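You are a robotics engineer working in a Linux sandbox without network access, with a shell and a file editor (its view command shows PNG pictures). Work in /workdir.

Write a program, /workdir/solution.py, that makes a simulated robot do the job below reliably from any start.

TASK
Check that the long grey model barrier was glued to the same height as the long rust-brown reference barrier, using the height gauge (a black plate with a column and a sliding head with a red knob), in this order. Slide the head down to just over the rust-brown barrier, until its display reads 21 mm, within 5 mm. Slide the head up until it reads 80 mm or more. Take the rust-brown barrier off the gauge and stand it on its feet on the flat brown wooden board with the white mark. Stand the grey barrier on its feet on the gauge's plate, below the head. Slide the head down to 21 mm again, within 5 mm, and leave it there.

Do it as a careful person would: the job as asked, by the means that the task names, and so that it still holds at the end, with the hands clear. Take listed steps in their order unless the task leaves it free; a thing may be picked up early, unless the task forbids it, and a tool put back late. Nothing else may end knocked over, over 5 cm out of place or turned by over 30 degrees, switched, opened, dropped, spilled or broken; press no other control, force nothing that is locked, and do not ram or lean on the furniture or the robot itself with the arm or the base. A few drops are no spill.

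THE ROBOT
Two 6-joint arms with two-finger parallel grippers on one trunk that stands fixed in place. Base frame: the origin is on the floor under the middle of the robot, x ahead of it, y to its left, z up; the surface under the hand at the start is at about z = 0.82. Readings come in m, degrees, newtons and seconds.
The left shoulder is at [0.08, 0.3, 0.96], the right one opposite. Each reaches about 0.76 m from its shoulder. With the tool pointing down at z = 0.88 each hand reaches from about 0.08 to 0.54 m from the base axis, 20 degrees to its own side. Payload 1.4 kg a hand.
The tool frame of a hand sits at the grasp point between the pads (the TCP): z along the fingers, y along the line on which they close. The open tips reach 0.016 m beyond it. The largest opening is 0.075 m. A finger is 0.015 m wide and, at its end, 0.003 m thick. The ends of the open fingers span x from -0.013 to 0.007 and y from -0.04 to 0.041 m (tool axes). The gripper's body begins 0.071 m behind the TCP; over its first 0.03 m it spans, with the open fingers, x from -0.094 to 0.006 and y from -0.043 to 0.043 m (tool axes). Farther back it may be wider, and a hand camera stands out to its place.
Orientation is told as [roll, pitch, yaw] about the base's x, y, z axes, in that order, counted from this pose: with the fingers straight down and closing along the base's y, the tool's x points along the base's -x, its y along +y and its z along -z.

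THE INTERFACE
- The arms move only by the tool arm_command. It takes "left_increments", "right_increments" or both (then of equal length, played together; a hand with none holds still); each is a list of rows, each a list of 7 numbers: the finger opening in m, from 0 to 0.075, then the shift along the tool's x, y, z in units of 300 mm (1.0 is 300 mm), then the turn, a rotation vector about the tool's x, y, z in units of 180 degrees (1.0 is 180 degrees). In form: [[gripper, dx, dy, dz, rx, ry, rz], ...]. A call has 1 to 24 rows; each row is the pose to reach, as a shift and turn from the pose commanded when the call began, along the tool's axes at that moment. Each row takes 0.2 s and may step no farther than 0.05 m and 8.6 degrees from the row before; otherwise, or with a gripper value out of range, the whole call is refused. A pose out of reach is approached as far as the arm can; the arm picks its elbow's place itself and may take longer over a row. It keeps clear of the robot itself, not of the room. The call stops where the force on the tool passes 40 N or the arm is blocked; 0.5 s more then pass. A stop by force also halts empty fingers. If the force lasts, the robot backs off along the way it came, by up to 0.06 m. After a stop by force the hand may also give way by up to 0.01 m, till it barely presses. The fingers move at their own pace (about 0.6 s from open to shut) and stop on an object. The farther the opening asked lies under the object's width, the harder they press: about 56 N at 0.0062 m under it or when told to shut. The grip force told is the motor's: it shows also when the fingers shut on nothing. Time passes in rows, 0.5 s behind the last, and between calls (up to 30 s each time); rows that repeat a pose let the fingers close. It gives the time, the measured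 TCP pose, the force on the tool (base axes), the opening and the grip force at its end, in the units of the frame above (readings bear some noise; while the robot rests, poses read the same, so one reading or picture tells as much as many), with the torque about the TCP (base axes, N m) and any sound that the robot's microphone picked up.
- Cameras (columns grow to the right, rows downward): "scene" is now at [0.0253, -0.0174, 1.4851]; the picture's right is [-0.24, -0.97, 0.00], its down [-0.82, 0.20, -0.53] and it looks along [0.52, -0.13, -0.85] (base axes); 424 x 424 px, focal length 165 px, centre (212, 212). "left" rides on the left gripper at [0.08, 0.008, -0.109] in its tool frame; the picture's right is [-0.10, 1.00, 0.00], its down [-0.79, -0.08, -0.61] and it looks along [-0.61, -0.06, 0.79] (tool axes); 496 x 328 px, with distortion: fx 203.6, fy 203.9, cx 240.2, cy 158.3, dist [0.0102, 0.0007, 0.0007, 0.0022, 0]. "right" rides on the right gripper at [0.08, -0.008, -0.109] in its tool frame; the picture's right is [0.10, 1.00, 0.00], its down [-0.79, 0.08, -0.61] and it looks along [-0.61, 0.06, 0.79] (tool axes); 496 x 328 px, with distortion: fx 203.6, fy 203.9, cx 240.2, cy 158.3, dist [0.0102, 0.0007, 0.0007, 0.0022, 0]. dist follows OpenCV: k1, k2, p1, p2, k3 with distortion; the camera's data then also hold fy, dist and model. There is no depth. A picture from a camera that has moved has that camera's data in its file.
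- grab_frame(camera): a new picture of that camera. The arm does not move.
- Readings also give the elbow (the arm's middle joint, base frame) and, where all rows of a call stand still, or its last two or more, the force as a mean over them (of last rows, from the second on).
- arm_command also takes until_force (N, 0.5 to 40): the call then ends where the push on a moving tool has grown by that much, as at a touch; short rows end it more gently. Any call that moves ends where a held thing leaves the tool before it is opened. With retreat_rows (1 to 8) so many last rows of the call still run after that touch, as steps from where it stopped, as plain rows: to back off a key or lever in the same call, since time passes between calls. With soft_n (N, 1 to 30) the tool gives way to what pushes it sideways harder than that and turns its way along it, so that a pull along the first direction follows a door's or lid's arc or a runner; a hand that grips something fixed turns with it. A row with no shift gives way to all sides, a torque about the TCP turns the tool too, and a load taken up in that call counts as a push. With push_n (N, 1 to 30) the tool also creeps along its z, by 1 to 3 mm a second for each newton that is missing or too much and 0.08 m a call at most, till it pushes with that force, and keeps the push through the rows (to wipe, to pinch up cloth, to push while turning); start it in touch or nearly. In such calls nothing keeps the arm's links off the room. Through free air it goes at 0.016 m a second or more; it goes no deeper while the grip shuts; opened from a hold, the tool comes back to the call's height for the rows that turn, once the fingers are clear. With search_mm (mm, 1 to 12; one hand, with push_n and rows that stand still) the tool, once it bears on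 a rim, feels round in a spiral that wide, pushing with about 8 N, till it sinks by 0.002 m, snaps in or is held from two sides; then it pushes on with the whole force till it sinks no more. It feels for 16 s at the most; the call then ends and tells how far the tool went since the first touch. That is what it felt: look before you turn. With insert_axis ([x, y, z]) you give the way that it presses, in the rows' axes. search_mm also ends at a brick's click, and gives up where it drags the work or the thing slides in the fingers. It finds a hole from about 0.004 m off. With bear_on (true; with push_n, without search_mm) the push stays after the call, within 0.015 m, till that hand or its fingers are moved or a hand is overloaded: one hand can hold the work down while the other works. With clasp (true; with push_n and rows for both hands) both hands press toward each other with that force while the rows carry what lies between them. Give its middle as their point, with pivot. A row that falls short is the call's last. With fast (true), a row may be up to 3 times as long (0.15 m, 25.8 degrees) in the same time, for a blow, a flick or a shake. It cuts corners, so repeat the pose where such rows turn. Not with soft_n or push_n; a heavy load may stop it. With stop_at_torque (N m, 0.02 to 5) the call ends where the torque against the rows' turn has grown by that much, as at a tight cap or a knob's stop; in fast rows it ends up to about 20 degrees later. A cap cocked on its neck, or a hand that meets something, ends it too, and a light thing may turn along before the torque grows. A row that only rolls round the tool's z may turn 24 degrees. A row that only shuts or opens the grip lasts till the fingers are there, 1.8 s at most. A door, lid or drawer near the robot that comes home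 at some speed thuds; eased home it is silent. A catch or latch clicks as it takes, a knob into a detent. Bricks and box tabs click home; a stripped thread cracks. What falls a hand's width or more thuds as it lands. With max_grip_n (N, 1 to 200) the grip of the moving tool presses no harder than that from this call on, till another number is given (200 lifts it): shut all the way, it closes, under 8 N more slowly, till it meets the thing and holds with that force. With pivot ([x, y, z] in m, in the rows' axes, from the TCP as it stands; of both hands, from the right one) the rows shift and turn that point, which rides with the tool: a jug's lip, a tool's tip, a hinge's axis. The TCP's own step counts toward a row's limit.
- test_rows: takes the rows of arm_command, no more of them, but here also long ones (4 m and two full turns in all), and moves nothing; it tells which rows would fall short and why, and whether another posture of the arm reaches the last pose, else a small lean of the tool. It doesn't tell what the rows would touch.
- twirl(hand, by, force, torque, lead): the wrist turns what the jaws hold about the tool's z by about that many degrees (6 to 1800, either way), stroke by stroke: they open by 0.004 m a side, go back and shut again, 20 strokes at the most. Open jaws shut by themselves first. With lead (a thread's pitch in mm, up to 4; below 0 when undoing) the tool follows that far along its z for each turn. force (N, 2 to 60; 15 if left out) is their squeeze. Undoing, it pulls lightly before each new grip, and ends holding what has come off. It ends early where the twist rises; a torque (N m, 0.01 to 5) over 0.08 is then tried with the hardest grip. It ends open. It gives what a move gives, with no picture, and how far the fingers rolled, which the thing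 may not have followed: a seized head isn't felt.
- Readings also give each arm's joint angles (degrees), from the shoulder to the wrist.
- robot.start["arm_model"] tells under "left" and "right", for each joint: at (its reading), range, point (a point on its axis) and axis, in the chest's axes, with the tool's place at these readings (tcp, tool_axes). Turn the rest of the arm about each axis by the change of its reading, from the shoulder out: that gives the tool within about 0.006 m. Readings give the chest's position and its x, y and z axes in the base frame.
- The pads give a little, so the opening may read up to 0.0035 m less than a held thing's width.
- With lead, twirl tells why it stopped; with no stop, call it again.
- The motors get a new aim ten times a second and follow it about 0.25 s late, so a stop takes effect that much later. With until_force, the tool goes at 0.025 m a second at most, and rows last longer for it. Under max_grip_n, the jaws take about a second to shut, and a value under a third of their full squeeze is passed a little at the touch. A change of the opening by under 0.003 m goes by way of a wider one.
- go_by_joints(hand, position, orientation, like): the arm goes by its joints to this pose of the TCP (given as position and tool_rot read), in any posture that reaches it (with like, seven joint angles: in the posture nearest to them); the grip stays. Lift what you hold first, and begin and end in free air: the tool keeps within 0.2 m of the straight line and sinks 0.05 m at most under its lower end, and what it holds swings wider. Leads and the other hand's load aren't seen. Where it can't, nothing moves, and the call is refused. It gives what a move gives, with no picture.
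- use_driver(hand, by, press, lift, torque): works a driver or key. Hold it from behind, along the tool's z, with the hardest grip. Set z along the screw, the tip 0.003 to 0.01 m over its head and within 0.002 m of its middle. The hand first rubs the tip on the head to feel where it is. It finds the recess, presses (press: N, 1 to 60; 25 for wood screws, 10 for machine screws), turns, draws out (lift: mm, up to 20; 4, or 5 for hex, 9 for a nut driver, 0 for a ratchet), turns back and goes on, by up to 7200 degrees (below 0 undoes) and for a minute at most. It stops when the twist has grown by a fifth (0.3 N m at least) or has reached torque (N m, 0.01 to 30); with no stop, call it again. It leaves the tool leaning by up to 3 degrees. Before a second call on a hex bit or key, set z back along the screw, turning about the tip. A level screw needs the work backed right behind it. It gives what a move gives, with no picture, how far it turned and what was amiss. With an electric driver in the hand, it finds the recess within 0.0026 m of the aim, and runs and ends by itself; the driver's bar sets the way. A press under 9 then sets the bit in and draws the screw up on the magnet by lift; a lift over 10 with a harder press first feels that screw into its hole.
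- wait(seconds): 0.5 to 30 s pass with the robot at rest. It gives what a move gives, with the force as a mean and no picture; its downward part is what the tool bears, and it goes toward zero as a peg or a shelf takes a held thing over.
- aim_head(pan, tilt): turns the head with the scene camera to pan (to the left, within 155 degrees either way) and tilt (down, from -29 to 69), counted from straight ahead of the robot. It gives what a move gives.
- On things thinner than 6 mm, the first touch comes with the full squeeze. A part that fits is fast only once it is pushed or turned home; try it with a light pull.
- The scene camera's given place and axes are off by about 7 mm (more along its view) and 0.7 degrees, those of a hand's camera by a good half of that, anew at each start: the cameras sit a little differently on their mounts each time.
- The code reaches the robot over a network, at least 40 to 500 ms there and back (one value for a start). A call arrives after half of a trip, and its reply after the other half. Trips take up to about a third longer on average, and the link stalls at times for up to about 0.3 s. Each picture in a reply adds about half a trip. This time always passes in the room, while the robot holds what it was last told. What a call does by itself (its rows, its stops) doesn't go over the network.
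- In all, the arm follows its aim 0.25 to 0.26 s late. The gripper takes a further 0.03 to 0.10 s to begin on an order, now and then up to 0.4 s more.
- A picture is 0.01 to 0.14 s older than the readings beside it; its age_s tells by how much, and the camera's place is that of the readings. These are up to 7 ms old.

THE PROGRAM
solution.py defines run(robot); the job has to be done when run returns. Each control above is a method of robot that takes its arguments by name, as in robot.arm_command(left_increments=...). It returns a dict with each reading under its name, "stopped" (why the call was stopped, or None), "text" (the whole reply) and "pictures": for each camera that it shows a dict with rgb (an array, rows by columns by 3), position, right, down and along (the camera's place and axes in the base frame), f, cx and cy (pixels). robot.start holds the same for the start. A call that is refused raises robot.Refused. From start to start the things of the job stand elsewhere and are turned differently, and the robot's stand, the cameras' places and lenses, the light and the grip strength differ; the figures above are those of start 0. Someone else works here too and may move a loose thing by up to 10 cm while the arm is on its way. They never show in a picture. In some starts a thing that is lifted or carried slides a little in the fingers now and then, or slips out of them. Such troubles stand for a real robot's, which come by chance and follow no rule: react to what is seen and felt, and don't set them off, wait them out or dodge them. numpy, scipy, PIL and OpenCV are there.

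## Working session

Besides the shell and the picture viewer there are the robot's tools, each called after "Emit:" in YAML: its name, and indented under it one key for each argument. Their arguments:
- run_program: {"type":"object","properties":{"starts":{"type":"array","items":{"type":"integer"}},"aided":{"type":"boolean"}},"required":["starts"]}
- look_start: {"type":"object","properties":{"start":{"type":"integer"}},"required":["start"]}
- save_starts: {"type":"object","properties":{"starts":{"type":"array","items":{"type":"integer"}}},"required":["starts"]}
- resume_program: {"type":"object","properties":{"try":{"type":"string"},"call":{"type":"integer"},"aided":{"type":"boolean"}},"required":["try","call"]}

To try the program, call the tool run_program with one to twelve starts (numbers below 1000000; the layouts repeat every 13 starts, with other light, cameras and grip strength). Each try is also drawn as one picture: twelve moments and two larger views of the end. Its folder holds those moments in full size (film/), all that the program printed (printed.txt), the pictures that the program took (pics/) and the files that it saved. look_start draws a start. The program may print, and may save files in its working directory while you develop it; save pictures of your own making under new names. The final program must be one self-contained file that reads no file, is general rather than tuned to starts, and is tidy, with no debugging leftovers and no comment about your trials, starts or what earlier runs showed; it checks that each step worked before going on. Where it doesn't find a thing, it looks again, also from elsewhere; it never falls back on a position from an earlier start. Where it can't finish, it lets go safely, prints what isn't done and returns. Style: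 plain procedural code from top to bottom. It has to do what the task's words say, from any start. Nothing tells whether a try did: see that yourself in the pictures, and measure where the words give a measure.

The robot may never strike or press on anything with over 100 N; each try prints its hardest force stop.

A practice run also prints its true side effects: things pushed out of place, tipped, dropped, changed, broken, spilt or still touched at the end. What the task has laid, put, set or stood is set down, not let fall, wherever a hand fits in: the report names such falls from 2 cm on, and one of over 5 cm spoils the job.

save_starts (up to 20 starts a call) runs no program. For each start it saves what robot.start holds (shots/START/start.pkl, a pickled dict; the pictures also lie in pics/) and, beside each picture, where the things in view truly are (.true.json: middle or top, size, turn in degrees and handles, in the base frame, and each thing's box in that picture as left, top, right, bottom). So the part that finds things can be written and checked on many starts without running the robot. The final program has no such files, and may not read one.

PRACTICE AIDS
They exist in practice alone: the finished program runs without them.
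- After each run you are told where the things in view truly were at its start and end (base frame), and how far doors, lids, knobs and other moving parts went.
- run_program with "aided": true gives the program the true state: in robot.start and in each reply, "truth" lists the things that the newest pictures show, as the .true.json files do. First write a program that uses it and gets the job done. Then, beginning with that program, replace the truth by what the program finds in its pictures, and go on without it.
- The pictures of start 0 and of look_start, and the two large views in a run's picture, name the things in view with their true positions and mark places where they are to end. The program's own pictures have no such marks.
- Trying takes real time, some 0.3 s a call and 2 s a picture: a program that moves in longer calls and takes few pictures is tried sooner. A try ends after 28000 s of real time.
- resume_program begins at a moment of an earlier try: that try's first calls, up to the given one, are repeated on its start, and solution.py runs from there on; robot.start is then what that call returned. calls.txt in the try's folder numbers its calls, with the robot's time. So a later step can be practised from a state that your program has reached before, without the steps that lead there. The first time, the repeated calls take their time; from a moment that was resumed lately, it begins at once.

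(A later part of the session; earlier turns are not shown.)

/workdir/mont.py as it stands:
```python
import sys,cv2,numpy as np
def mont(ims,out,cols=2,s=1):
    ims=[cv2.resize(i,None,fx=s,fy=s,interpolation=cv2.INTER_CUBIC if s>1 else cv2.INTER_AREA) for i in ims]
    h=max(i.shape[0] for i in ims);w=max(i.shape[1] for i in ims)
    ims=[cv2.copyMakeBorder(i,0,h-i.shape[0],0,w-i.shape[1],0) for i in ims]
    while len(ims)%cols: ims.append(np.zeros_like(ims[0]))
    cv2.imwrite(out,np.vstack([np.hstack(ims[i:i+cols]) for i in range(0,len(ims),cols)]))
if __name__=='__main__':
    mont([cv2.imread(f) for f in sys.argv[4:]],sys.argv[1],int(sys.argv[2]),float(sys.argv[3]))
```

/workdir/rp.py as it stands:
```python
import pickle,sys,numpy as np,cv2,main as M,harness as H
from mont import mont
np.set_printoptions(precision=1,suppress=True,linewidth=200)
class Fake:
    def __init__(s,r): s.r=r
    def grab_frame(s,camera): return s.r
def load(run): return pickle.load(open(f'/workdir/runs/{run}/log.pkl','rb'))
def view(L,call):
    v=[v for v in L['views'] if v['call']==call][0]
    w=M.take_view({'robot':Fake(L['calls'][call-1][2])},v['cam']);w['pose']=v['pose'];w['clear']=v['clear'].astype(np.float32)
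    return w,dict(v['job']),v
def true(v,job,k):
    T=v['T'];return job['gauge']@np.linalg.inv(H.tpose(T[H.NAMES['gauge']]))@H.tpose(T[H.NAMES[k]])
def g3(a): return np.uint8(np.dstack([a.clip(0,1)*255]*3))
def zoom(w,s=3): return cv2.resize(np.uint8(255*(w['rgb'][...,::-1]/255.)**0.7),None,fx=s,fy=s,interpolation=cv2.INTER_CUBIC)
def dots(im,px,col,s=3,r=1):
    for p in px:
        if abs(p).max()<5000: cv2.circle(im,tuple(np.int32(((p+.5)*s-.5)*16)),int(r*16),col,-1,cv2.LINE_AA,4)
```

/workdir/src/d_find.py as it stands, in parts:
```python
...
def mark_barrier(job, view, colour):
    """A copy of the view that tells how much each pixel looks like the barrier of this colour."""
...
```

Emit:
run_program:
  starts: [16,21,22,23,25,26,27,28,29,30,31,32]
  aided: true

```text
start 16: the program ran to its end; ended at 409 s after 212 calls; force stops 0; side effects: none; picture: runs/010_start16/film.png
truly, at the start (base frame, m): height gauge head middle [0.607, -0.024, 0.943], slid to 0.0588 (shut 0.0, open 0.095); rusty model barrier middle [0.562, 0.0, 0.854], turned -90.0 degrees; diorama base board middle [0.401, 0.051, 0.824], turned 90.0 degrees; grey model barrier middle [0.495, 0.025, 0.829], turned -91.0 degrees; height gauge plate top [0.562, -0.02, 0.845], turned -90.0 degrees; sanding block middle [0.68, 0.26, 0.835], turned 0.0 degrees; ruler middle [0.63, 0.48, 0.821], turned -90.0 degrees; height gauge middle [0.58, -0.02, 0.915], turned -90.0 degrees; glued barrier rail middle [0.74, -0.341, 0.836], turned -106.0 degrees; cutting mat middle [0.765, -0.4, 0.821], turned -90.0 degrees; top drawer middle [0.518, 0.44, 0.537], slid to 0.0 (shut 0.0, open 0.315); barrier rail middle [0.822, -0.325, 0.825], turned -89.0 degrees; offcut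 tin middle [0.84, 0.265, 0.84], turned -90.0 degrees
truly, at the end (base frame, m): height gauge head middle [0.607, -0.024, 0.905], slid to 0.0205 (shut 0.0, open 0.095); rusty model barrier middle [0.401, 0.06, 0.838], turned -90.0 degrees; diorama base board middle [0.401, 0.051, 0.824], turned 90.0 degrees; grey model barrier middle [0.562, -0.019, 0.854], turned -90.0 degrees; height gauge plate top [0.562, -0.02, 0.845], turned -90.0 degrees; sanding block middle [0.68, 0.26, 0.835], turned 0.0 degrees; height gauge middle [0.58, -0.02, 0.915], turned -90.0 degrees; glued barrier rail middle [0.74, -0.341, 0.836], turned -106.0 degrees; ruler middle [0.63, 0.48, 0.821], turned -90.0 degrees; glued barrier post middle [0.766, -0.274, 0.832], turned -106.0 degrees; cutting mat middle [0.765, -0.4, 0.821], turned -90.0 degrees
truly, parts that move: height gauge head slides from 0 (shut) to 95 (open) mm: 58.8 at the start, 20.5 to 86.8 on the way, 20.5 at the end; top drawer slides from 0 (shut) to 315 (open) mm: 0 at the start, 0 to 0 on the way, 0 at the end
Trying again: the left hand is held back.
Trying again: the left hand is held back.
Trying again: the left hand is held back.
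Looking again: the grey barrier was not found.
Looking again: the grey barrier was not found.

start 21: the program ran to its end; ended at 369 s after 188 calls; force stops 1, the hardest at 40 N; side effects: grey model barrier was let fall 3 cm into its place; picture: runs/010_start21/film.png
truly, at the start (base frame, m): height gauge head middle [0.607, -0.074, 0.943], slid to 0.0588 (shut 0.0, open 0.095); rusty model barrier middle [0.562, -0.05, 0.854], turned -90.0 degrees; diorama base board middle [0.388, -0.045, 0.824], turned 85.0 degrees; grey model barrier middle [0.495, -0.025, 0.829], turned -91.0 degrees; height gauge plate top [0.562, -0.07, 0.845], turned -90.0 degrees; ruler middle [0.63, 0.43, 0.821], turned -90.0 degrees; height gauge middle [0.58, -0.07, 0.915], turned -90.0 degrees; sanding block middle [0.68, 0.21, 0.835], turned 0.0 degrees; glued barrier rail middle [0.74, -0.391, 0.836], turned -106.0 degrees; top drawer middle [0.518, 0.39, 0.537], slid to 0.0 (shut 0.0, open 0.315); cutting mat middle [0.765, -0.45, 0.821], turned -90.0 degrees; barrier rail middle [0.822, -0.375, 0.825], turned -89.0 degrees
truly, at the end (base frame, m): height gauge head middle [0.607, -0.075, 0.97], slid to 0.0851 (shut 0.0, open 0.095); rusty model barrier middle [0.39, -0.047, 0.838], turned -100.0 degrees; diorama base board middle [0.388, -0.045, 0.824], turned 85.0 degrees; grey model barrier middle [0.502, -0.025, 0.829], turned -94.0 degrees; height gauge plate top [0.562, -0.07, 0.845], turned -90.0 degrees; sanding block middle [0.68, 0.21, 0.835], turned 0.0 degrees; height gauge middle [0.58, -0.07, 0.915], turned -90.0 degrees; glued barrier rail middle [0.74, -0.391, 0.836], turned -106.0 degrees; ruler middle [0.63, 0.43, 0.821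], turned -90.0 degrees; glued barrier post middle [0.766, -0.324, 0.832], turned -106.0 degrees; cutting mat middle [0.765, -0.45, 0.821], turned -90.0 degrees
truly, parts that move: height gauge head slides from 0 (shut) to 95 (open) mm: 58.8 at the start, 20.1 to 85.6 on the way, 85.1 at the end; top drawer slides from 0 (shut) to 315 (open) mm: 0 at the start, 0 to 0 on the way, 0 at the end
Trying again: gauge lost.
Trying again: the left arm stopped: stopped in row 1 (left hand): the force on the tool passed its limit at 40 N (the readings are from after the stop); the commanded pose is now the measured one.
Trying again: the left hand is held back.
Trying again: the left hand is held back.
Trying again: the left hand is held back.
Trying again: the left hand is held back.

start 22: the program ran to its end; ended at 291 s after 176 calls; force stops 0; side effects: none; picture: runs/010_start22/film.png
truly, at the start (base frame, m): height gauge head middle [0.607, -0.024, 0.943], slid to 0.0588 (shut 0.0, open 0.095); rusty model barrier middle [0.562, 0.0, 0.854], turned -90.0 degrees; diorama base board middle [0.394, 0.027, 0.824], turned -88.0 degrees; grey model barrier middle [0.495, 0.025, 0.829], turned -91.0 degrees; height gauge plate top [0.562, -0.02, 0.845], turned -90.0 degrees; sanding block middle [0.68, 0.26, 0.835], turned 0.0 degrees; ruler middle [0.63, 0.48, 0.821], turned -90.0 degrees; height gauge middle [0.58, -0.02, 0.915], turned -90.0 degrees; glued barrier rail middle [0.74, -0.341, 0.836], turned -106.0 degrees; cutting mat middle [0.765, -0.4, 0.821], turned -90.0 degrees; top drawer middle [0.518, 0.44, 0.537], slid to 0.0 (shut 0.0, open 0.315); barrier rail middle [0.822, -0.325, 0.825], turned -89.0 degrees; offcut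 tin middle [0.84, 0.265, 0.84], turned -90.0 degrees
truly, at the end (base frame, m): height gauge head middle [0.607, -0.024, 0.906], slid to 0.0215 (shut 0.0, open 0.095); rusty model barrier middle [0.392, 0.024, 0.838], turned -92.0 degrees; diorama base board middle [0.394, 0.027, 0.824], turned -88.0 degrees; grey model barrier middle [0.565, -0.02, 0.854], turned -90.0 degrees; height gauge plate top [0.562, -0.02, 0.845], turned -90.0 degrees; sanding block middle [0.68, 0.26, 0.835], turned 0.0 degrees; height gauge middle [0.58, -0.02, 0.915], turned -90.0 degrees; glued barrier rail middle [0.74, -0.341, 0.836], turned -106.0 degrees; glued barrier post middle [0.766, -0.274, 0.832], turned -106.0 degrees; ruler middle [0.63, 0.48, 0.821], turned -90.0 degrees; cutting mat middle [0.765, -0.4, 0.821], turned -90.0 degrees
truly, parts that move: height gauge head slides from 0 (shut) to 95 (open) mm: 58.8 at the start, 20.4 to 85.7 on the way, 21.5 at the end; top drawer slides from 0 (shut) to 315 (open) mm: 0 at the start, 0 to 0 on the way, 0 at the end

start 23: the program ran to its end; ended at 308 s after 186 calls; force stops 0; side effects: none; picture: runs/010_start23/film.png
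truly, at the start (base frame, m): height gauge head middle [0.607, 0.026, 0.943], slid to 0.0588 (shut 0.0, open 0.095); rusty model barrier middle [0.562, 0.05, 0.854], turned -90.0 degrees; diorama base board middle [0.398, -0.022, 0.824], turned -93.0 degrees; grey model barrier middle [0.495, 0.075, 0.829], turned -91.0 degrees; height gauge plate top [0.562, 0.03, 0.845], turned -90.0 degrees; sanding block middle [0.68, 0.31, 0.835], turned 0.0 degrees; height gauge middle [0.58, 0.03, 0.915], turned -90.0 degrees; ruler middle [0.63, 0.53, 0.821], turned -90.0 degrees; glued barrier rail middle [0.74, -0.291, 0.836], turned -106.0 degrees; cutting mat middle [0.765, -0.35, 0.821], turned -90.0 degrees; glued barrier post middle [0.766, -0.224, 0.832], turned -106.0 degrees; top drawer middle [0.518, 0.49, 0.537], slid to 0.0 (shut 0.0, open 0.315); super glue cap middle [0.75, -0.535, 0.895], turned -105.0 degrees; super glue bottle middle [0.75, -0.535, 0.865], turned -105.0 degrees; pigment dish middle [0.65, -0.64, 0.826], turned -90.0 degrees; barrier rail middle [0.822, -0.275, 0.825], turned -89.0 degrees
truly, at the end (base frame, m): height gauge head middle [0.607, 0.026, 0.907], slid to 0.0223 (shut 0.0, open 0.095); rusty model barrier middle [0.398, -0.021, 0.838], turned -98.0 degrees; diorama base board middle [0.398, -0.022, 0.824], turned -93.0 degrees; grey model barrier middle [0.561, 0.026, 0.854], turned -90.0 degrees; height gauge plate top [0.562, 0.03, 0.845], turned -90.0 degrees; sanding block middle [0.68, 0.31, 0.835], turned 0.0 degrees; height gauge middle [0.58, 0.03, 0.915], turned -90.0 degrees; glued barrier rail middle [0.74, -0.291, 0.836], turned -106.0 degrees; ruler middle [0.63, 0.53, 0.821], turned -90.0 degrees; glued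 barrier post middle [0.766, -0.224, 0.832], turned -106.0 degrees; cutting mat middle [0.765, -0.35, 0.821], turned -90.0 degrees
truly, parts that move: height gauge head slides from 0 (shut) to 95 (open) mm: 58.8 at the start, 20.8 to 85.7 on the way, 22.3 at the end; top drawer slides from 0 (shut) to 315 (open) mm: 0 at the start, 0 to 0 on the way, 0 at the end
Trying again: the grey barrier is not where it was.

start 25: the program ran to its end; ended at 279 s after 175 calls; force stops 0; side effects: none; picture: runs/010_start25/film.png
truly, at the start (base frame, m): height gauge head middle [0.557, 0.026, 0.943], slid to 0.0588 (shut 0.0, open 0.095); rusty model barrier middle [0.512, 0.05, 0.854], turned -90.0 degrees; diorama base board middle [0.361, -0.029, 0.824], turned -98.0 degrees; grey model barrier middle [0.445, 0.075, 0.829], turned -91.0 degrees; height gauge plate top [0.512, 0.03, 0.845], turned -90.0 degrees; sanding block middle [0.63, 0.31, 0.835], turned 0.0 degrees; glued barrier rail middle [0.69, -0.291, 0.836], turned -106.0 degrees; ruler middle [0.58, 0.53, 0.821], turned -90.0 degrees; height gauge middle [0.53, 0.03, 0.915], turned -90.0 degrees; cutting mat middle [0.715, -0.35, 0.821], turned -90.0 degrees; barrier rail middle [0.772, -0.275, 0.825], turned -89.0 degrees; super glue cap middle [0.7, -0.535, 0.895], turned -105.0 degrees; super glue bottle middle [0.7, -0.535, 0.865], turned -105.0 degrees; offcut tin middle [0.79, 0.315, 0.84], turned -90.0 degrees; pigment dish middle [0.6, -0.64, 0.826], turned -90.0 degrees; top drawer middle [0.468, 0.49, 0.537], slid to 0.0 (shut 0.0, open 0.315)
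truly, at the end (base frame, m): height gauge head middle [0.557, 0.026, 0.906], slid to 0.021 (shut 0.0, open 0.095); rusty model barrier middle [0.364, -0.024, 0.838], turned -99.0 degrees; diorama base board middle [0.361, -0.029, 0.824], turned -98.0 degrees; grey model barrier middle [0.515, 0.028, 0.854], turned -89.0 degrees; height gauge plate top [0.512, 0.03, 0.845], turned -90.0 degrees; sanding block middle [0.63, 0.31, 0.835], turned 0.0 degrees; height gauge middle [0.53, 0.03, 0.915], turned -90.0 degrees; glued barrier rail middle [0.69, -0.291, 0.836], turned -106.0 degrees; glued barrier post middle [0.716, -0.224, 0.832], turned -106.0 degrees; ruler middle [0.58, 0.53, 0.821], turned -90.0 degrees; cutting mat middle [0.715, -0.35, 0.821], turned -90.0 degrees
truly, parts that move: height gauge head slides from 0 (shut) to 95 (open) mm: 58.8 at the start, 20.7 to 86.4 on the way, 21 at the end; top drawer slides from 0 (shut) to 315 (open) mm: 0 at the start, 0 to 0 on the way, 0 at the end

start 26: the program ran to its end; ended at 385 s after 203 calls; force stops 0; side effects: none; picture: runs/010_start26/film.png
truly, at the start (base frame, m): height gauge head middle [0.657, -0.074, 0.943], slid to 0.0588 (shut 0.0, open 0.095); rusty model barrier middle [0.612, -0.05, 0.854], turned -90.0 degrees; diorama base board middle [0.445, -0.031, 0.824], turned 78.0 degrees; grey model barrier middle [0.545, -0.025, 0.829], turned -91.0 degrees; height gauge plate top [0.612, -0.07, 0.845], turned -90.0 degrees; ruler middle [0.68, 0.43, 0.821], turned -90.0 degrees; height gauge middle [0.63, -0.07, 0.915], turned -90.0 degrees; sanding block middle [0.73, 0.21, 0.835], turned 0.0 degrees; top drawer middle [0.568, 0.39, 0.537],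 slid to 0.0 (shut 0.0, open 0.315); glued barrier rail middle [0.79, -0.391, 0.836], turned -106.0 degrees; glued barrier post middle [0.816, -0.324, 0.832], turned -106.0 degrees; cutting mat middle [0.815, -0.45, 0.821], turned -90.0 degrees
truly, at the end (base frame, m): height gauge head middle [0.657, -0.074, 0.906], slid to 0.0212 (shut 0.0, open 0.095); rusty model barrier middle [0.45, -0.025, 0.838], turned -100.0 degrees; diorama base board middle [0.445, -0.031, 0.824], turned 78.0 degrees; grey model barrier middle [0.611, -0.073, 0.854], turned -93.0 degrees; height gauge plate top [0.612, -0.07, 0.845], turned -90.0 degrees; sanding block middle [0.73, 0.21, 0.835], turned 0.0 degrees; height gauge middle [0.63, -0.07, 0.915], turned -90.0 degrees; glued barrier rail middle [0.79, -0.391, 0.836], turned -106.0 degrees; glued barrier post middle [0.816, -0.324, 0.832], turned -106.0 degrees; ruler middle [0.68, 0.43, 0.821], turned -90.0 degrees; cutting mat middle [0.815, -0.45, 0.821], turned -90.0 degrees
truly, parts that move: height gauge head slides from 0 (shut) to 95 (open) mm: 58.8 at the start, 21.2 to 86.1 on the way, 21.2 at the end; top drawer slides from 0 (shut) to 315 (open) mm: 0 at the start, 0 to 0 on the way, 0 at the end
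Trying again: gauge lost.

start 27: the program ran to its end; ended at 300 s after 173 calls; force stops 0; side effects: none; picture: runs/010_start27/film.png
truly, at the start (base frame, m): height gauge head middle [0.557, -0.024, 0.943], slid to 0.0588 (shut 0.0, open 0.095); rusty model barrier middle [0.512, 0.0, 0.854], turned -90.0 degrees; diorama base board middle [0.358, -0.07, 0.824], turned 79.0 degrees; grey model barrier middle [0.445, 0.025, 0.829], turned -91.0 degrees; height gauge plate top [0.512, -0.02, 0.845], turned -90.0 degrees; sanding block middle [0.63, 0.26, 0.835], turned 0.0 degrees; ruler middle [0.58, 0.48, 0.821], turned -90.0 degrees; glued barrier rail middle [0.69, -0.341, 0.836], turned -106.0 degrees; height gauge middle [0.53, -0.02, 0.915], turned -90.0 degrees; cutting mat middle [0.715, -0.4, 0.821], turned -90.0 degrees; barrier rail middle [0.772, -0.325, 0.825], turned -89.0 degrees; top drawer middle [0.468, 0.44, 0.537], slid to 0.0 (shut 0.0, open 0.315); offcut tin middle [0.79, 0.265, 0.84], turned -90.0 degrees; barrier rail middle [0.804, -0.31, 0.825], turned -91.0 degrees; super glue cap middle [0.7, -0.585, 0.895], turned -105.0 degrees; super glue bottle middle [0.7, -0.585, 0.865], turned -105.0 degrees
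truly, at the end (base frame, m): height gauge head middle [0.557, -0.024, 0.905], slid to 0.0205 (shut 0.0, open 0.095); rusty model barrier middle [0.362, -0.063, 0.838], turned -104.0 degrees; diorama base board middle [0.358, -0.07, 0.824], turned 79.0 degrees; grey model barrier middle [0.514, -0.021, 0.854], turned -90.0 degrees; height gauge plate top [0.512, -0.02, 0.845], turned -90.0 degrees; sanding block middle [0.63, 0.26, 0.835], turned 0.0 degrees; height gauge middle [0.53, -0.02, 0.915], turned -90.0 degrees; glued barrier rail middle [0.69, -0.341, 0.836], turned -106.0 degrees; glued barrier post middle [0.716, -0.274, 0.832], turned -106.0 degrees; ruler middle [0.58, 0.48, 0.821], turned -90.0 degrees; cutting mat middle [0.715, -0.4, 0.821], turned -90.0 degrees
truly, parts that move: height gauge head slides from 0 (shut) to 95 (open) mm: 58.8 at the start, 20.5 to 85.4 on the way, 20.5 at the end; top drawer slides from 0 (shut) to 315 (open) mm: 0 at the start, 0 to 0 on the way, 0 at the end

start 28: the program ran to its end; ended at 280 s after 179 calls; force stops 0; side effects: none; picture: runs/010_start28/film.png
truly, at the start (base frame, m): height gauge head middle [0.607, -0.024, 0.943], slid to 0.0588 (shut 0.0, open 0.095); rusty model barrier middle [0.562, 0.0, 0.854], turned -90.0 degrees; diorama base board middle [0.418, -0.105, 0.824], turned 82.0 degrees; grey model barrier middle [0.495, 0.025, 0.829], turned -91.0 degrees; height gauge plate top [0.562, -0.02, 0.845], turned -90.0 degrees; sanding block middle [0.68, 0.26, 0.835], turned 0.0 degrees; ruler middle [0.63, 0.48, 0.821], turned -90.0 degrees; height gauge middle [0.58, -0.02, 0.915], turned -90.0 degrees; glued barrier rail middle [0.74, -0.341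, 0.836], turned -106.0 degrees; cutting mat middle [0.765, -0.4, 0.821], turned -90.0 degrees; top drawer middle [0.518, 0.44, 0.537], slid to 0.0 (shut 0.0, open 0.315); barrier rail middle [0.822, -0.325, 0.825], turned -89.0 degrees; offcut tin middle [0.84, 0.265, 0.84], turned -90.0 degrees
truly, at the end (base frame, m): height gauge head middle [0.607, -0.024, 0.905], slid to 0.0201 (shut 0.0, open 0.095); rusty model barrier middle [0.421, -0.101, 0.838], turned -104.0 degrees; diorama base board middle [0.418, -0.105, 0.824], turned 82.0 degrees; grey model barrier middle [0.563, -0.02, 0.854], turned -90.0 degrees; height gauge plate top [0.562, -0.02, 0.845], turned -90.0 degrees; sanding block middle [0.68, 0.26, 0.835], turned 0.0 degrees; height gauge middle [0.58, -0.02, 0.915], turned -90.0 degrees; glued barrier rail middle [0.74, -0.341, 0.836], turned -106.0 degrees; glued barrier post middle [0.766, -0.274, 0.832], turned -106.0 degrees; ruler middle [0.63, 0.48, 0.821], turned -90.0 degrees; cutting mat middle [0.765, -0.4, 0.821], turned -90.0 degrees
truly, parts that move: height gauge head slides from 0 (shut) to 95 (open) mm: 58.8 at the start, 20.1 to 85.5 on the way, 20.1 at the end; top drawer slides from 0 (shut) to 315 (open) mm: 0 at the start, 0 to 0 on the way, 0 at the end

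start 29: the program ran to its end; ended at 270 s after 171 calls; force stops 0; side effects: none; picture: runs/010_start29/film.png
truly, at the start (base frame, m): height gauge head middle [0.607, -0.024, 0.943], slid to 0.0588 (shut 0.0, open 0.095); rusty model barrier middle [0.562, 0.0, 0.854], turned -90.0 degrees; diorama base board middle [0.401, 0.051, 0.824], turned 90.0 degrees; grey model barrier middle [0.495, 0.025, 0.829], turned -91.0 degrees; height gauge plate top [0.562, -0.02, 0.845], turned -90.0 degrees; sanding block middle [0.68, 0.26, 0.835], turned 0.0 degrees; ruler middle [0.63, 0.48, 0.821], turned -90.0 degrees; height gauge middle [0.58, -0.02, 0.915], turned -90.0 degrees; glued barrier rail middle [0.74, -0.341, 0.836], turned -106.0 degrees; cutting mat middle [0.765, -0.4, 0.821], turned -90.0 degrees; top drawer middle [0.518, 0.44, 0.537], slid to 0.0 (shut 0.0, open 0.315); barrier rail middle [0.822, -0.325, 0.825], turned -89.0 degrees; offcut tin middle [0.84, 0.265, 0.84], turned -90.0 degrees
truly, at the end (base frame, m): height gauge head middle [0.607, -0.024, 0.906], slid to 0.0212 (shut 0.0, open 0.095); rusty model barrier middle [0.401, 0.058, 0.838], turned -91.0 degrees; diorama base board middle [0.401, 0.051, 0.824], turned 90.0 degrees; grey model barrier middle [0.564, -0.019, 0.854], turned -90.0 degrees; height gauge plate top [0.562, -0.02, 0.845], turned -90.0 degrees; sanding block middle [0.68, 0.26, 0.835], turned 0.0 degrees; height gauge middle [0.58, -0.02, 0.915], turned -90.0 degrees; glued barrier rail middle [0.74, -0.341, 0.836], turned -106.0 degrees; ruler middle [0.63, 0.48, 0.821], turned -90.0 degrees; glued barrier post middle [0.766, -0.274, 0.832], turned -106.0 degrees; cutting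 mat middle [0.765, -0.4, 0.821], turned -90.0 degrees
truly, parts that move: height gauge head slides from 0 (shut) to 95 (open) mm: 58.8 at the start, 21.2 to 85.2 on the way, 21.2 at the end; top drawer slides from 0 (shut) to 315 (open) mm: 0 at the start, 0 to 0 on the way, 0 at the end

start 30: the program ran to its end; ended at 311 s after 170 calls; force stops 0; side effects: none; picture: runs/010_start30/film.png
truly, at the start (base frame, m): height gauge head middle [0.607, -0.024, 0.943], slid to 0.0588 (shut 0.0, open 0.095); rusty model barrier middle [0.562, 0.0, 0.854], turned -90.0 degrees; diorama base board middle [0.429, 0.044, 0.824], turned 90.0 degrees; grey model barrier middle [0.495, 0.025, 0.829], turned -91.0 degrees; height gauge plate top [0.562, -0.02, 0.845], turned -90.0 degrees; sanding block middle [0.68, 0.26, 0.835], turned 0.0 degrees; ruler middle [0.63, 0.48, 0.821], turned -90.0 degrees; height gauge middle [0.58, -0.02, 0.915], turned -90.0 degrees; glued barrier rail middle [0.74, -0.341, 0.836], turned -106.0 degrees; cutting mat middle [0.765, -0.4, 0.821], turned -90.0 degrees; top drawer middle [0.518, 0.44, 0.537], slid to 0.0 (shut 0.0, open 0.315); barrier rail middle [0.822, -0.325, 0.825], turned -89.0 degrees; offcut tin middle [0.84, 0.265, 0.84], turned -90.0 degrees
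truly, at the end (base frame, m): height gauge head middle [0.607, -0.024, 0.907], slid to 0.0223 (shut 0.0, open 0.095); rusty model barrier middle [0.428, 0.057, 0.838], turned -89.0 degrees; diorama base board middle [0.429, 0.044, 0.824], turned 90.0 degrees; grey model barrier middle [0.563, -0.023, 0.854], turned -90.0 degrees; height gauge plate top [0.562, -0.02, 0.845], turned -90.0 degrees; sanding block middle [0.68, 0.26, 0.835], turned 0.0 degrees; height gauge middle [0.58, -0.02, 0.915], turned -90.0 degrees; glued barrier rail middle [0.74, -0.341, 0.836], turned -106.0 degrees; glued barrier post middle [0.766, -0.274, 0.832], turned -106.0 degrees; ruler middle [0.63, 0.48, 0.821], turned -90.0 degrees; cutting mat middle [0.765, -0.4, 0.821], turned -90.0 degrees
truly, parts that move: height gauge head slides from 0 (shut) to 95 (open) mm: 58.8 at the start, 21.3 to 86.5 on the way, 22.3 at the end; top drawer slides from 0 (shut) to 315 (open) mm: 0 at the start, 0 to 0 on the way, 0 at the end

start 31: the program ran to its end; ended at 343 s after 178 calls; force stops 0; side effects: none; picture: runs/010_start31/film.png
truly, at the start (base frame, m): height gauge head middle [0.607, -0.074, 0.943], slid to 0.0588 (shut 0.0, open 0.095); rusty model barrier middle [0.562, -0.05, 0.854], turned -90.0 degrees; diorama base board middle [0.431, -0.035, 0.824], turned -92.0 degrees; grey model barrier middle [0.495, -0.025, 0.829], turned -91.0 degrees; height gauge plate top [0.562, -0.07, 0.845], turned -90.0 degrees; ruler middle [0.63, 0.43, 0.821], turned -90.0 degrees; sanding block middle [0.68, 0.21, 0.835], turned 0.0 degrees; height gauge middle [0.58, -0.07, 0.915], turned -90.0 degrees; glued barrier rail middle [0.74, -0.391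, 0.836], turned -106.0 degrees; glued barrier post middle [0.766, -0.324, 0.832], turned -106.0 degrees; top drawer middle [0.518, 0.39, 0.537], slid to 0.0 (shut 0.0, open 0.315); cutting mat middle [0.765, -0.45, 0.821], turned -90.0 degrees; barrier rail middle [0.822, -0.375, 0.825], turned -89.0 degrees
truly, at the end (base frame, m): height gauge head middle [0.607, -0.074, 0.906], slid to 0.0212 (shut 0.0, open 0.095); rusty model barrier middle [0.432, -0.026, 0.838], turned -96.0 degrees; diorama base board middle [0.431, -0.035, 0.824], turned -92.0 degrees; grey model barrier middle [0.563, -0.07, 0.854], turned -90.0 degrees; height gauge plate top [0.562, -0.07, 0.845], turned -90.0 degrees; sanding block middle [0.68, 0.21, 0.835], turned 0.0 degrees; height gauge middle [0.58, -0.07, 0.915], turned -90.0 degrees; glued barrier rail middle [0.74, -0.391, 0.836], turned -106.0 degrees; ruler middle [0.63, 0.43, 0.821], turned -90.0 degrees; glued barrier post middle [0.766, -0.324, 0.832], turned -106.0 degrees; cutting mat middle [0.765, -0.45, 0.821], turned -90.0 degrees
truly, parts that move: height gauge head slides from 0 (shut) to 95 (open) mm: 58.8 at the start, 20 to 87.9 on the way, 21.2 at the end; top drawer slides from 0 (shut) to 315 (open) mm: 0 at the start, 0 to 0 on the way, 0 at the end

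start 32: the program ran to its end; ended at 300 s after 177 calls; force stops 0; side effects: none; picture: runs/010_start32/film.png
truly, at the start (base frame, m): height gauge head middle [0.607, -0.074, 0.943], slid to 0.0588 (shut 0.0, open 0.095); rusty model barrier middle [0.562, -0.05, 0.854], turned -90.0 degrees; diorama base board middle [0.397, 0.093, 0.824], turned -84.0 degrees; grey model barrier middle [0.495, -0.025, 0.829], turned -91.0 degrees; height gauge plate top [0.562, -0.07, 0.845], turned -90.0 degrees; ruler middle [0.63, 0.43, 0.821], turned -90.0 degrees; height gauge middle [0.58, -0.07, 0.915], turned -90.0 degrees; sanding block middle [0.68, 0.21, 0.835], turned 0.0 degrees; glued barrier rail middle [0.74, -0.391, 0.836], turned -106.0 degrees; top drawer middle [0.518, 0.39, 0.537], slid to 0.0 (shut 0.0, open 0.315); cutting mat middle [0.765, -0.45, 0.821], turned -90.0 degrees; barrier rail middle [0.822, -0.375, 0.825], turned -89.0 degrees
truly, at the end (base frame, m): height gauge head middle [0.606, -0.074, 0.907], slid to 0.022 (shut 0.0, open 0.095); rusty model barrier middle [0.398, 0.093, 0.838], turned -84.0 degrees; diorama base board middle [0.396, 0.093, 0.824], turned -84.0 degrees; grey model barrier middle [0.561, -0.069, 0.854], turned -90.0 degrees; height gauge plate top [0.562, -0.07, 0.845], turned -90.0 degrees; sanding block middle [0.68, 0.21, 0.835], turned 0.0 degrees; height gauge middle [0.58, -0.07, 0.915], turned -90.0 degrees; glued barrier rail middle [0.74, -0.391, 0.836], turned -106.0 degrees; glued barrier post middle [0.766, -0.324, 0.832], turned -106.0 degrees; ruler middle [0.63, 0.43, 0.821], turned -90.0 degrees; cutting mat middle [0.765, -0.45, 0.821], turned -90.0 degrees
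truly, parts that move: height gauge head slides from 0 (shut) to 95 (open) mm: 58.8 at the start, 19 to 87.1 on the way, 22 at the end; top drawer slides from 0 (shut) to 315 (open) mm: 0 at the start, 0 to 0 on the way, 0 at the end
```

```bash
cd /workdir && cat > sh.sh <<'E'
#!/bin/sh
# sh.sh run from to : compact log between calls
awk -v a=$2 -v b=$3 '{n=substr($1,2)+0; if(n>=a&&n<=b)print}' runs/$1/dev.txt | sed 's/ dq .*//; s/ model barrier//; s/  */ /g; s/\[ /[/g; s/ \]/]/g; s/ s[0-9.]*m[0-9.]*a[0-9.]* s[0-9.]*m[0-9.]*a[0-9.]* err/ err/; s/cpu[0-9.]*//' | cut -c1-${4:-130}
E
chmod +x sh.sh; ./sh.sh 010_start21 112 160
```

```text
[113 194s] move r err [-0.4 0. -1.3] rot [0. -0. 0.1] F [0.2, -0.3, 1.6]
[114 197s] move r err [-0. -0.7 0.2] rot [0.1 -0.1 -0.2] F [-4.6, -2.0, 0.6]
[115 197s] look l True [118, 121] at [-169.3 220.4 170.6] d [-0.1 0.4 0.2] chi 4
[116 197s] look r True [99, 99] at [-89.4 25.5 72.3] d [2.5 -2.2 2.1] chi 5
[116 197s] find_barrier grey s12.5m0.82a0.62 err [-1. -0.7 0.] -0.3 x1 tilt0 
[117 202s] move r err [-0.2 -0.9 -0.9] rot [-0.2 0.2 -0.1] F [-0.8, -0.6, 1.6]
[118 202s] look l True [100, 103] at [-169.3 220.5 170.8] d [-0. 0.2 0.2] chi 1
[119 202s] look r True [109, 110] at [-93.3 27.6 38.8] d [0.7 0.1 0.2] chi 2
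[119 202s] find_barrier grey s11.9m0.79a0.60 err [-0.4 0.8 0.] 0.1 x1 tilt0 
[120 206s] move r err [-0.4 0.5 -0.2] rot [-0. -0.2 0.] F [-0.1, -0.1, 1.3]
[121 206s] look r True [129, 131] at [-92.6 29.7 18.] d [0.9 -0.8 -0.2] chi 1
[122 207s] move r err [-0.5 -0.9 -0.5] rot [0.1 0.5 -0.3] F [0.9, 0.0, 1.9]
[123 208s] set_gap 0.007 -> 0.0079 0.0N 
[124 209s] TRUE grey [0.496, -0.025, 0.83] -91.0 tilt 4 [0.82, 0.84]
[124 209s] set_gap 0 -> 0.0023 59.1N 
[125 212s] TRUE grey [0.496, -0.025, 0.864] -91.0 tilt 4 [0.854, 0.874]
[125 212s] move r err [0.3 0.1 -0.8] rot [0. 0. 0.2] F [-4.6, -1.0, -1.4]
[126 212s] look l False [61, 101] at [-169.4 220.6 170.9] d [-0.1 0.1 0.2] chi 274
[127 213s] TRUE grey [0.497, -0.025, 0.864] -91.0 tilt 4 [0.854, 0.874]
[128 214s] TRUE grey [0.5, -0.026, 0.828] -86.0 tilt 103 [0.816, 0.839]
[128 214s] set_gap 0.0203 -> 0.0203 0.1N 
[129 216s] move r err [0.5 0.2 -0.3] rot [-0. 0.2 0.2] F [-1.1, -0.7, -2.3]
[130 218s] move r err [2.3 0.2 1.] rot [-0.1 -0.7 -0.1] F [4.6, 0.8, -0.5]
[132 226s] move r err [0.2 0.1 3.4] rot [-0. -0.5 -0.1] F [3.5, 0.1, 0.8]
[133 226s] look l True [169, 171] at [-169.3 221. 171.2] d [0.1 0.3 0.2] chi 1
[134 226s] look r True [198, 206] at [-171.5 -217. 172.5] d [-1.7 2.9 -0.9] chi 0
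[134 226s] find_head 86.7 true 0.0855 
[135 226s] find_board c0.74 m0.82 err [-0.9 -4.1 0.] 0.0 x1 tilt0 
[135 226s] find_barrier rust s7.2m0.70a0.45 err [-1.1 -1.9 0.] 0.3 x1 tilt0 
[135 226s] find_barrier grey s15.0m0.86a0.84 err [0.1 -1.5 4.] -0.3 x-1 tilt103 
[135 226s] choose_rail_grip left {'lean': 0.524, 'along': 0.016, 'height': 0.005, 'cost': 5.333} 
[137 240s] move l err [0.2 0.9 1.3] rot [-0. -0.5 -0.1] F [-0.5, 0.6, 1.0]
[138 243s] move l err [-1.1 1.5 0.2] rot [0.2 0.1 -3.3] F [-6.1, 2.5, 0.2]
[139 243s] look r True [186, 192] at [-172.1 -217.6 172.3] d [-0.6 -0.6 -0.2] chi 0
[140 243s] look l True [85, 85] at [-84.9 58.7 71.2] d [1.2 -1.7 1.] chi 0
[140 243s] find_barrier grey s17.2m0.73a0.86 err [-0.1 1.5 4.] -0.3 x-1 tilt103 
[141 248s] move l err [-0.1 -0. -1.3] rot [0. -0.2 -3.] F [-6.2, 1.3, 1.4]
[142 248s] look r True [162, 164] at [-172.2 -217.7 172.2] d [-0. -0. -0.1] chi 0
[143 248s] look l True [83, 83] at [-75.2 58.9 37.8] d [-1.4 -3. -0.4] chi 4
[143 248s] find_barrier grey s16.3m0.74a0.86 err [0.2 -3. 4.] -0.3 x-1 tilt103 
[144 252s] move l err [-3.4 -1.5 11.6] rot [-0.5 0.2 -3.3] F [-1.0, 2.5, 5.8]
[145 254s] move l err [-2.6 0.4 8.6] rot [-0.6 0.6 -3.2] F [-8.4, 2.4, 4.2]
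[146 255s] move l err [-3.9 -1.1 7.7] rot [-0.5 0.7 -3.4] F [-2.9, 1.8, 5.0]
[147 257s] move l err [-3.5 -1. 7.7] rot [-0.5 0.6 -3.4] F [-5.4, 3.3, 5.6]
[148 258s] move l err [-3. -0.5 7.9] rot [-0.6 0.6 -3.3] F [-4.5, 3.4, 7.5]
[149 258s] look l True [85, 86] at [-76. 57. 26.8] d [0.4 0. 0.5] chi 2
[150 260s] move l err [-4.9 -1.8 9.7] rot [-0.7 0.9 -3.8] F [-8.5, 4.5, 7.8]
[151 261s] move l err [-4.6 -0.9 8.4] rot [-0.7 1. -3.6] F [-5.4, 3.1, 10.5]
[152 263s] move l err [-4.6 -0.9 8.4] rot [-0.7 1. -3.6] F [-5.3, 4.5, 10.3]
[153 264s] move l err [-4.6 -1.6 8.4] rot [-1.1 1. -3.5] F [-2.0, 3.0, 12.7]
[154 266s] move l err [-4.5 -1.7 8.8] rot [-1.1 1. -3.5] F [-7.1, 5.3, 12.1]
[155 266s] TRUE grey [0.502, -0.025, 0.829] -94.0 tilt 180 [0.82, 0.839]
[155 266s] STOPPED stopped in row 1 (left hand): the force on the tool passed its limit at 40 N (the readings are from after the s
[155 266s] TEXT stops so far: 1, the hardest at 40 N
[155 266s] TEXT stopped in row 1 (left hand): the force on the tool passed its limit at 40 N (the readings are from after the stop
[155 266s] set_gap TROUBLE the left arm stopped: stopped in row 1 (left hand): the force on the tool passed its limit at 40 N (the
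[156 268s] TEXT stops so far: 1, the hardest at 40 N
[156 268s] move l err [4.1 4.6 -11.1] rot [3.3 -0.9 -1.8] F [-1.8, 1.1, -2.0]
[157 270s] TEXT stops so far: 1, the hardest at 40 N
[157 270s] move l err [0.7 1.9 -6.1] rot [0.9 -0.3 -3.1] F [6.0, -0.7, -1.0]
[158 272s] TEXT stops so far: 1, the hardest at 40 N
[158 272s] move l err [-2.6 -1. -3.2] rot [0.8 -0.2 0.3] F [4.2, -0.8, 0.1]
[159 278s] TEXT stops so far: 1, the hardest at 40 N
[160 280s] TEXT stops so far: 1, the hardest at 40 N
[160 280s] move l err [10.8 -5.8 3.3] rot [-0.6 -3.9 0.1] F [1.6, -1.4, 0.4]
```

```bash
cd /workdir && grep -n "TROUBLE\|False" runs/010_start{16,23,26}/dev.txt | cut -c1-150; echo; n=$(grep -m1 "TROUBLE" runs/010_start16/dev.txt | sed 's/\[\([0-9]*\).*/\1/'); ./sh.sh 010_start16 $((n-6)) $((n+14)) | grep -v "find_\|look"
```

```text
runs/010_start16/dev.txt:4:[6 11s] move TROUBLE the left hand is held back None
runs/010_start16/dev.txt:5:[6 11s] calibrate TROUBLE the left hand is held back None
runs/010_start16/dev.txt:11:[14 26s] move TROUBLE the left hand is held back None
runs/010_start16/dev.txt:12:[14 26s] calibrate TROUBLE the left hand is held back None
runs/010_start16/dev.txt:17:[21 38s] move TROUBLE the left hand is held back None
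runs/010_start16/dev.txt:18:[21 38s] calibrate TROUBLE the left hand is held back None
runs/010_start16/dev.txt:218:[177 333s] find_barrier TROUBLE the grey barrier was not found s4.4m0.36a0.25 s4.1m0.34a0.25 s3.8m0.50a0.24
runs/010_start16/dev.txt:260:[208 396s] find_barrier TROUBLE the grey barrier was not found s4.4m0.36a0.26 s4.1m0.34a0.25 s4.0m0.59a0.29
runs/010_start26/dev.txt:171:[134 252s] look l False [60, 99] at [-171.3  221.7  170.2] d [-0.2  0.4  0.5] chi 249

[4 7s] move l err [0.1 0.4 -2.2] rot [0.3 0.3 0.2] F [-3.2, 1.6, -1.8]
[6 11s] move TROUBLE the left hand is held back None
[6 11s] calibrate TROUBLE the left hand is held back None
[7 14s] move l err [0.5 -0.2 4.5] rot [-0.1 -0.4 -0.3] F [5.1, 0.7, 2.8]
[8 18s] move r err [-0.1 -0.3 0.2] rot [-0.2 -0.2 -0.1] F [1.0, 0.8, -2.4]
[12 22s] move l err [0.6 -0.6 0.1] rot [-0.3 -0.4 0.1] F [-3.8, 1.0, -2.3]
[14 26s] move TROUBLE the left hand is held back None
[14 26s] calibrate TROUBLE the left hand is held back None
[15 29s] move l err [1.4 0.2 1.7] rot [0.1 -0.6 0.] F [4.5, -0.3, 2.8]
[19 34s] move l err [0.8 1.2 0.4] rot [-0. -0.1 0.3] F [-4.1, 1.5, -2.8]
```

```bash
cd /workdir && sed -n 1,30p runs/010_start16/dev.txt | grep -v "move . err" | cut -c1-150; python - <<'E'
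from rp import *
L=load('010_start16')
for c in 4,6:
    o=L['calls'][c-1][2];print('\n'.join(l for l in o['text'].split('\n') if not l.startswith('right')))
ims=[]
for c in 205,206:
    w,job,v=view(L,c);m=M.mark_barrier(job,w,'grey')
    ims+=[zoom(w,4)[150:700,600:1400],cv2.resize(g3(m['barrier']*m['clear']+.2*(1-m['clear'])),None,fx=4,fy=4)[150:700,600:1400]]
mont(ims,'v/a.png',2,1)
E
```

```text
[2 1s] find_gauge [571.5 -17.  820. ] -0.0 0.0541 true [0.58, -0.02, 0.915] 
[5 7s] look l True [157, 159] at [-135.7  176.9  177.9] d [-15.9  16.6  -9.9] chi 6
[6 11s] move TROUBLE the left hand is held back None
[6 11s] calibrate TROUBLE the left hand is held back None
[10 19s] find_gauge [571.5 -18.5 820. ] -0.0 0.0542 true [0.58, -0.02, 0.915] 
[13 22s] look l True [160, 164] at [-134.9  174.9  180.3] d [-15.5  15.5  -9.8] chi 5
[14 26s] move TROUBLE the left hand is held back None
[14 26s] calibrate TROUBLE the left hand is held back None
[17 30s] find_gauge [571.5 -18.5 820. ] -0.0 0.0539 true [0.58, -0.02, 0.915] 
[20 34s] look l True [159, 161] at [-134.9  176.2  180.4] d [-15.7  15.  -10. ] chi 5
[21 38s] move TROUBLE the left hand is held back None
[21 38s] calibrate TROUBLE the left hand is held back None
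[24 42s] find_gauge [571.5 -18.5 820. ] -0.0 0.0540 true [0.58, -0.02, 0.915] 
[27 45s] look l True [157, 160] at [-135.   175.3  179.6] d [-15.6  15.1  -9.3] chi 5
[29 49s] look l True [151, 152] at [-24.1 185.5 152.3] d [-3.2 -1.7 -8.5] chi 9
[31 54s] look l True [180, 181] at [-156.9   51.5  183.2] d [3.  2.2 4.1] chi 5
[31 54s] calibrate off [ 0.3  1.1 -0.1  4.9 -0.2  4.5] stand [ 6.6 13.5  2.5] mount [ 2.6 -0.7  2.1] [ 0.2 -0.   0. ] cpu0.6
[35 60s] look r True [161, 164] at [-129.2 -167.1  184.7] d [-9.7 -7.1 -3.1] chi 2
t: 7.1
left_position: [0.4485, 0.1496, 1.0129]
left_tool_rot: [-0.2, -32.6, -63.2]
left_ft_force: [-3.2, 1.6, -1.8]
left_torque: [0.0, -0.02, 0.05]
left_grip_width: 0.075
left_grip_force: 0.0
left_joint angles: [15.8, 17.7, 0.0, 78.5, 60.5, 66.5, -42.5]
left_elbow: [0.1561, 0.2729, 1.2119]
left joints allow a turn about the tool's z of: [70.0, -170.0]
chest position: [0.0001, 0.0, 0.96]
chest axes: [[1.0, 0.0, 0.0], [0.0, 1.0, 0.0], [0.0, 0.0, 1.0]]
head pan, tilt: [0.0, 50.0]
t: 10.6
left_position: [0.5684, 0.163, 0.996]
left_tool_rot: [19.1, -40.5, -105.3]
left_ft_force: [-13.5, -1.4, -6.6]
left_torque: [-0.02, -0.74, 0.07]
left_grip_width: 0.075
left_grip_force: 0.1
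left_joint angles: [6.8, 47.3, 0.0, 39.0, 75.8, 49.0, -84.7]
left_elbow: [0.2731, 0.275, 1.1392]
left joints allow a turn about the tool's z of: [30.0, -10.0]
chest position: [0.0001, 0.0, 0.96]
chest axes: [[1.0, 0.0, 0.0], [0.0, 1.0, 0.0], [0.0, 0.0, 1.0]]
head pan, tilt: [0.0, 50.0]Traceback (most recent call last):
  File "<stdin>", line 7, in <module>
  File "/workdir/rp.py", line 9, in view
    v=[v for v in L['views'] if v['call']==call][0]
      ~~~~~~~~~~~~~~~~~~~~~~~~~~~~~~~~~~~~~~~~~~^^^
IndexError: list index out of range
```

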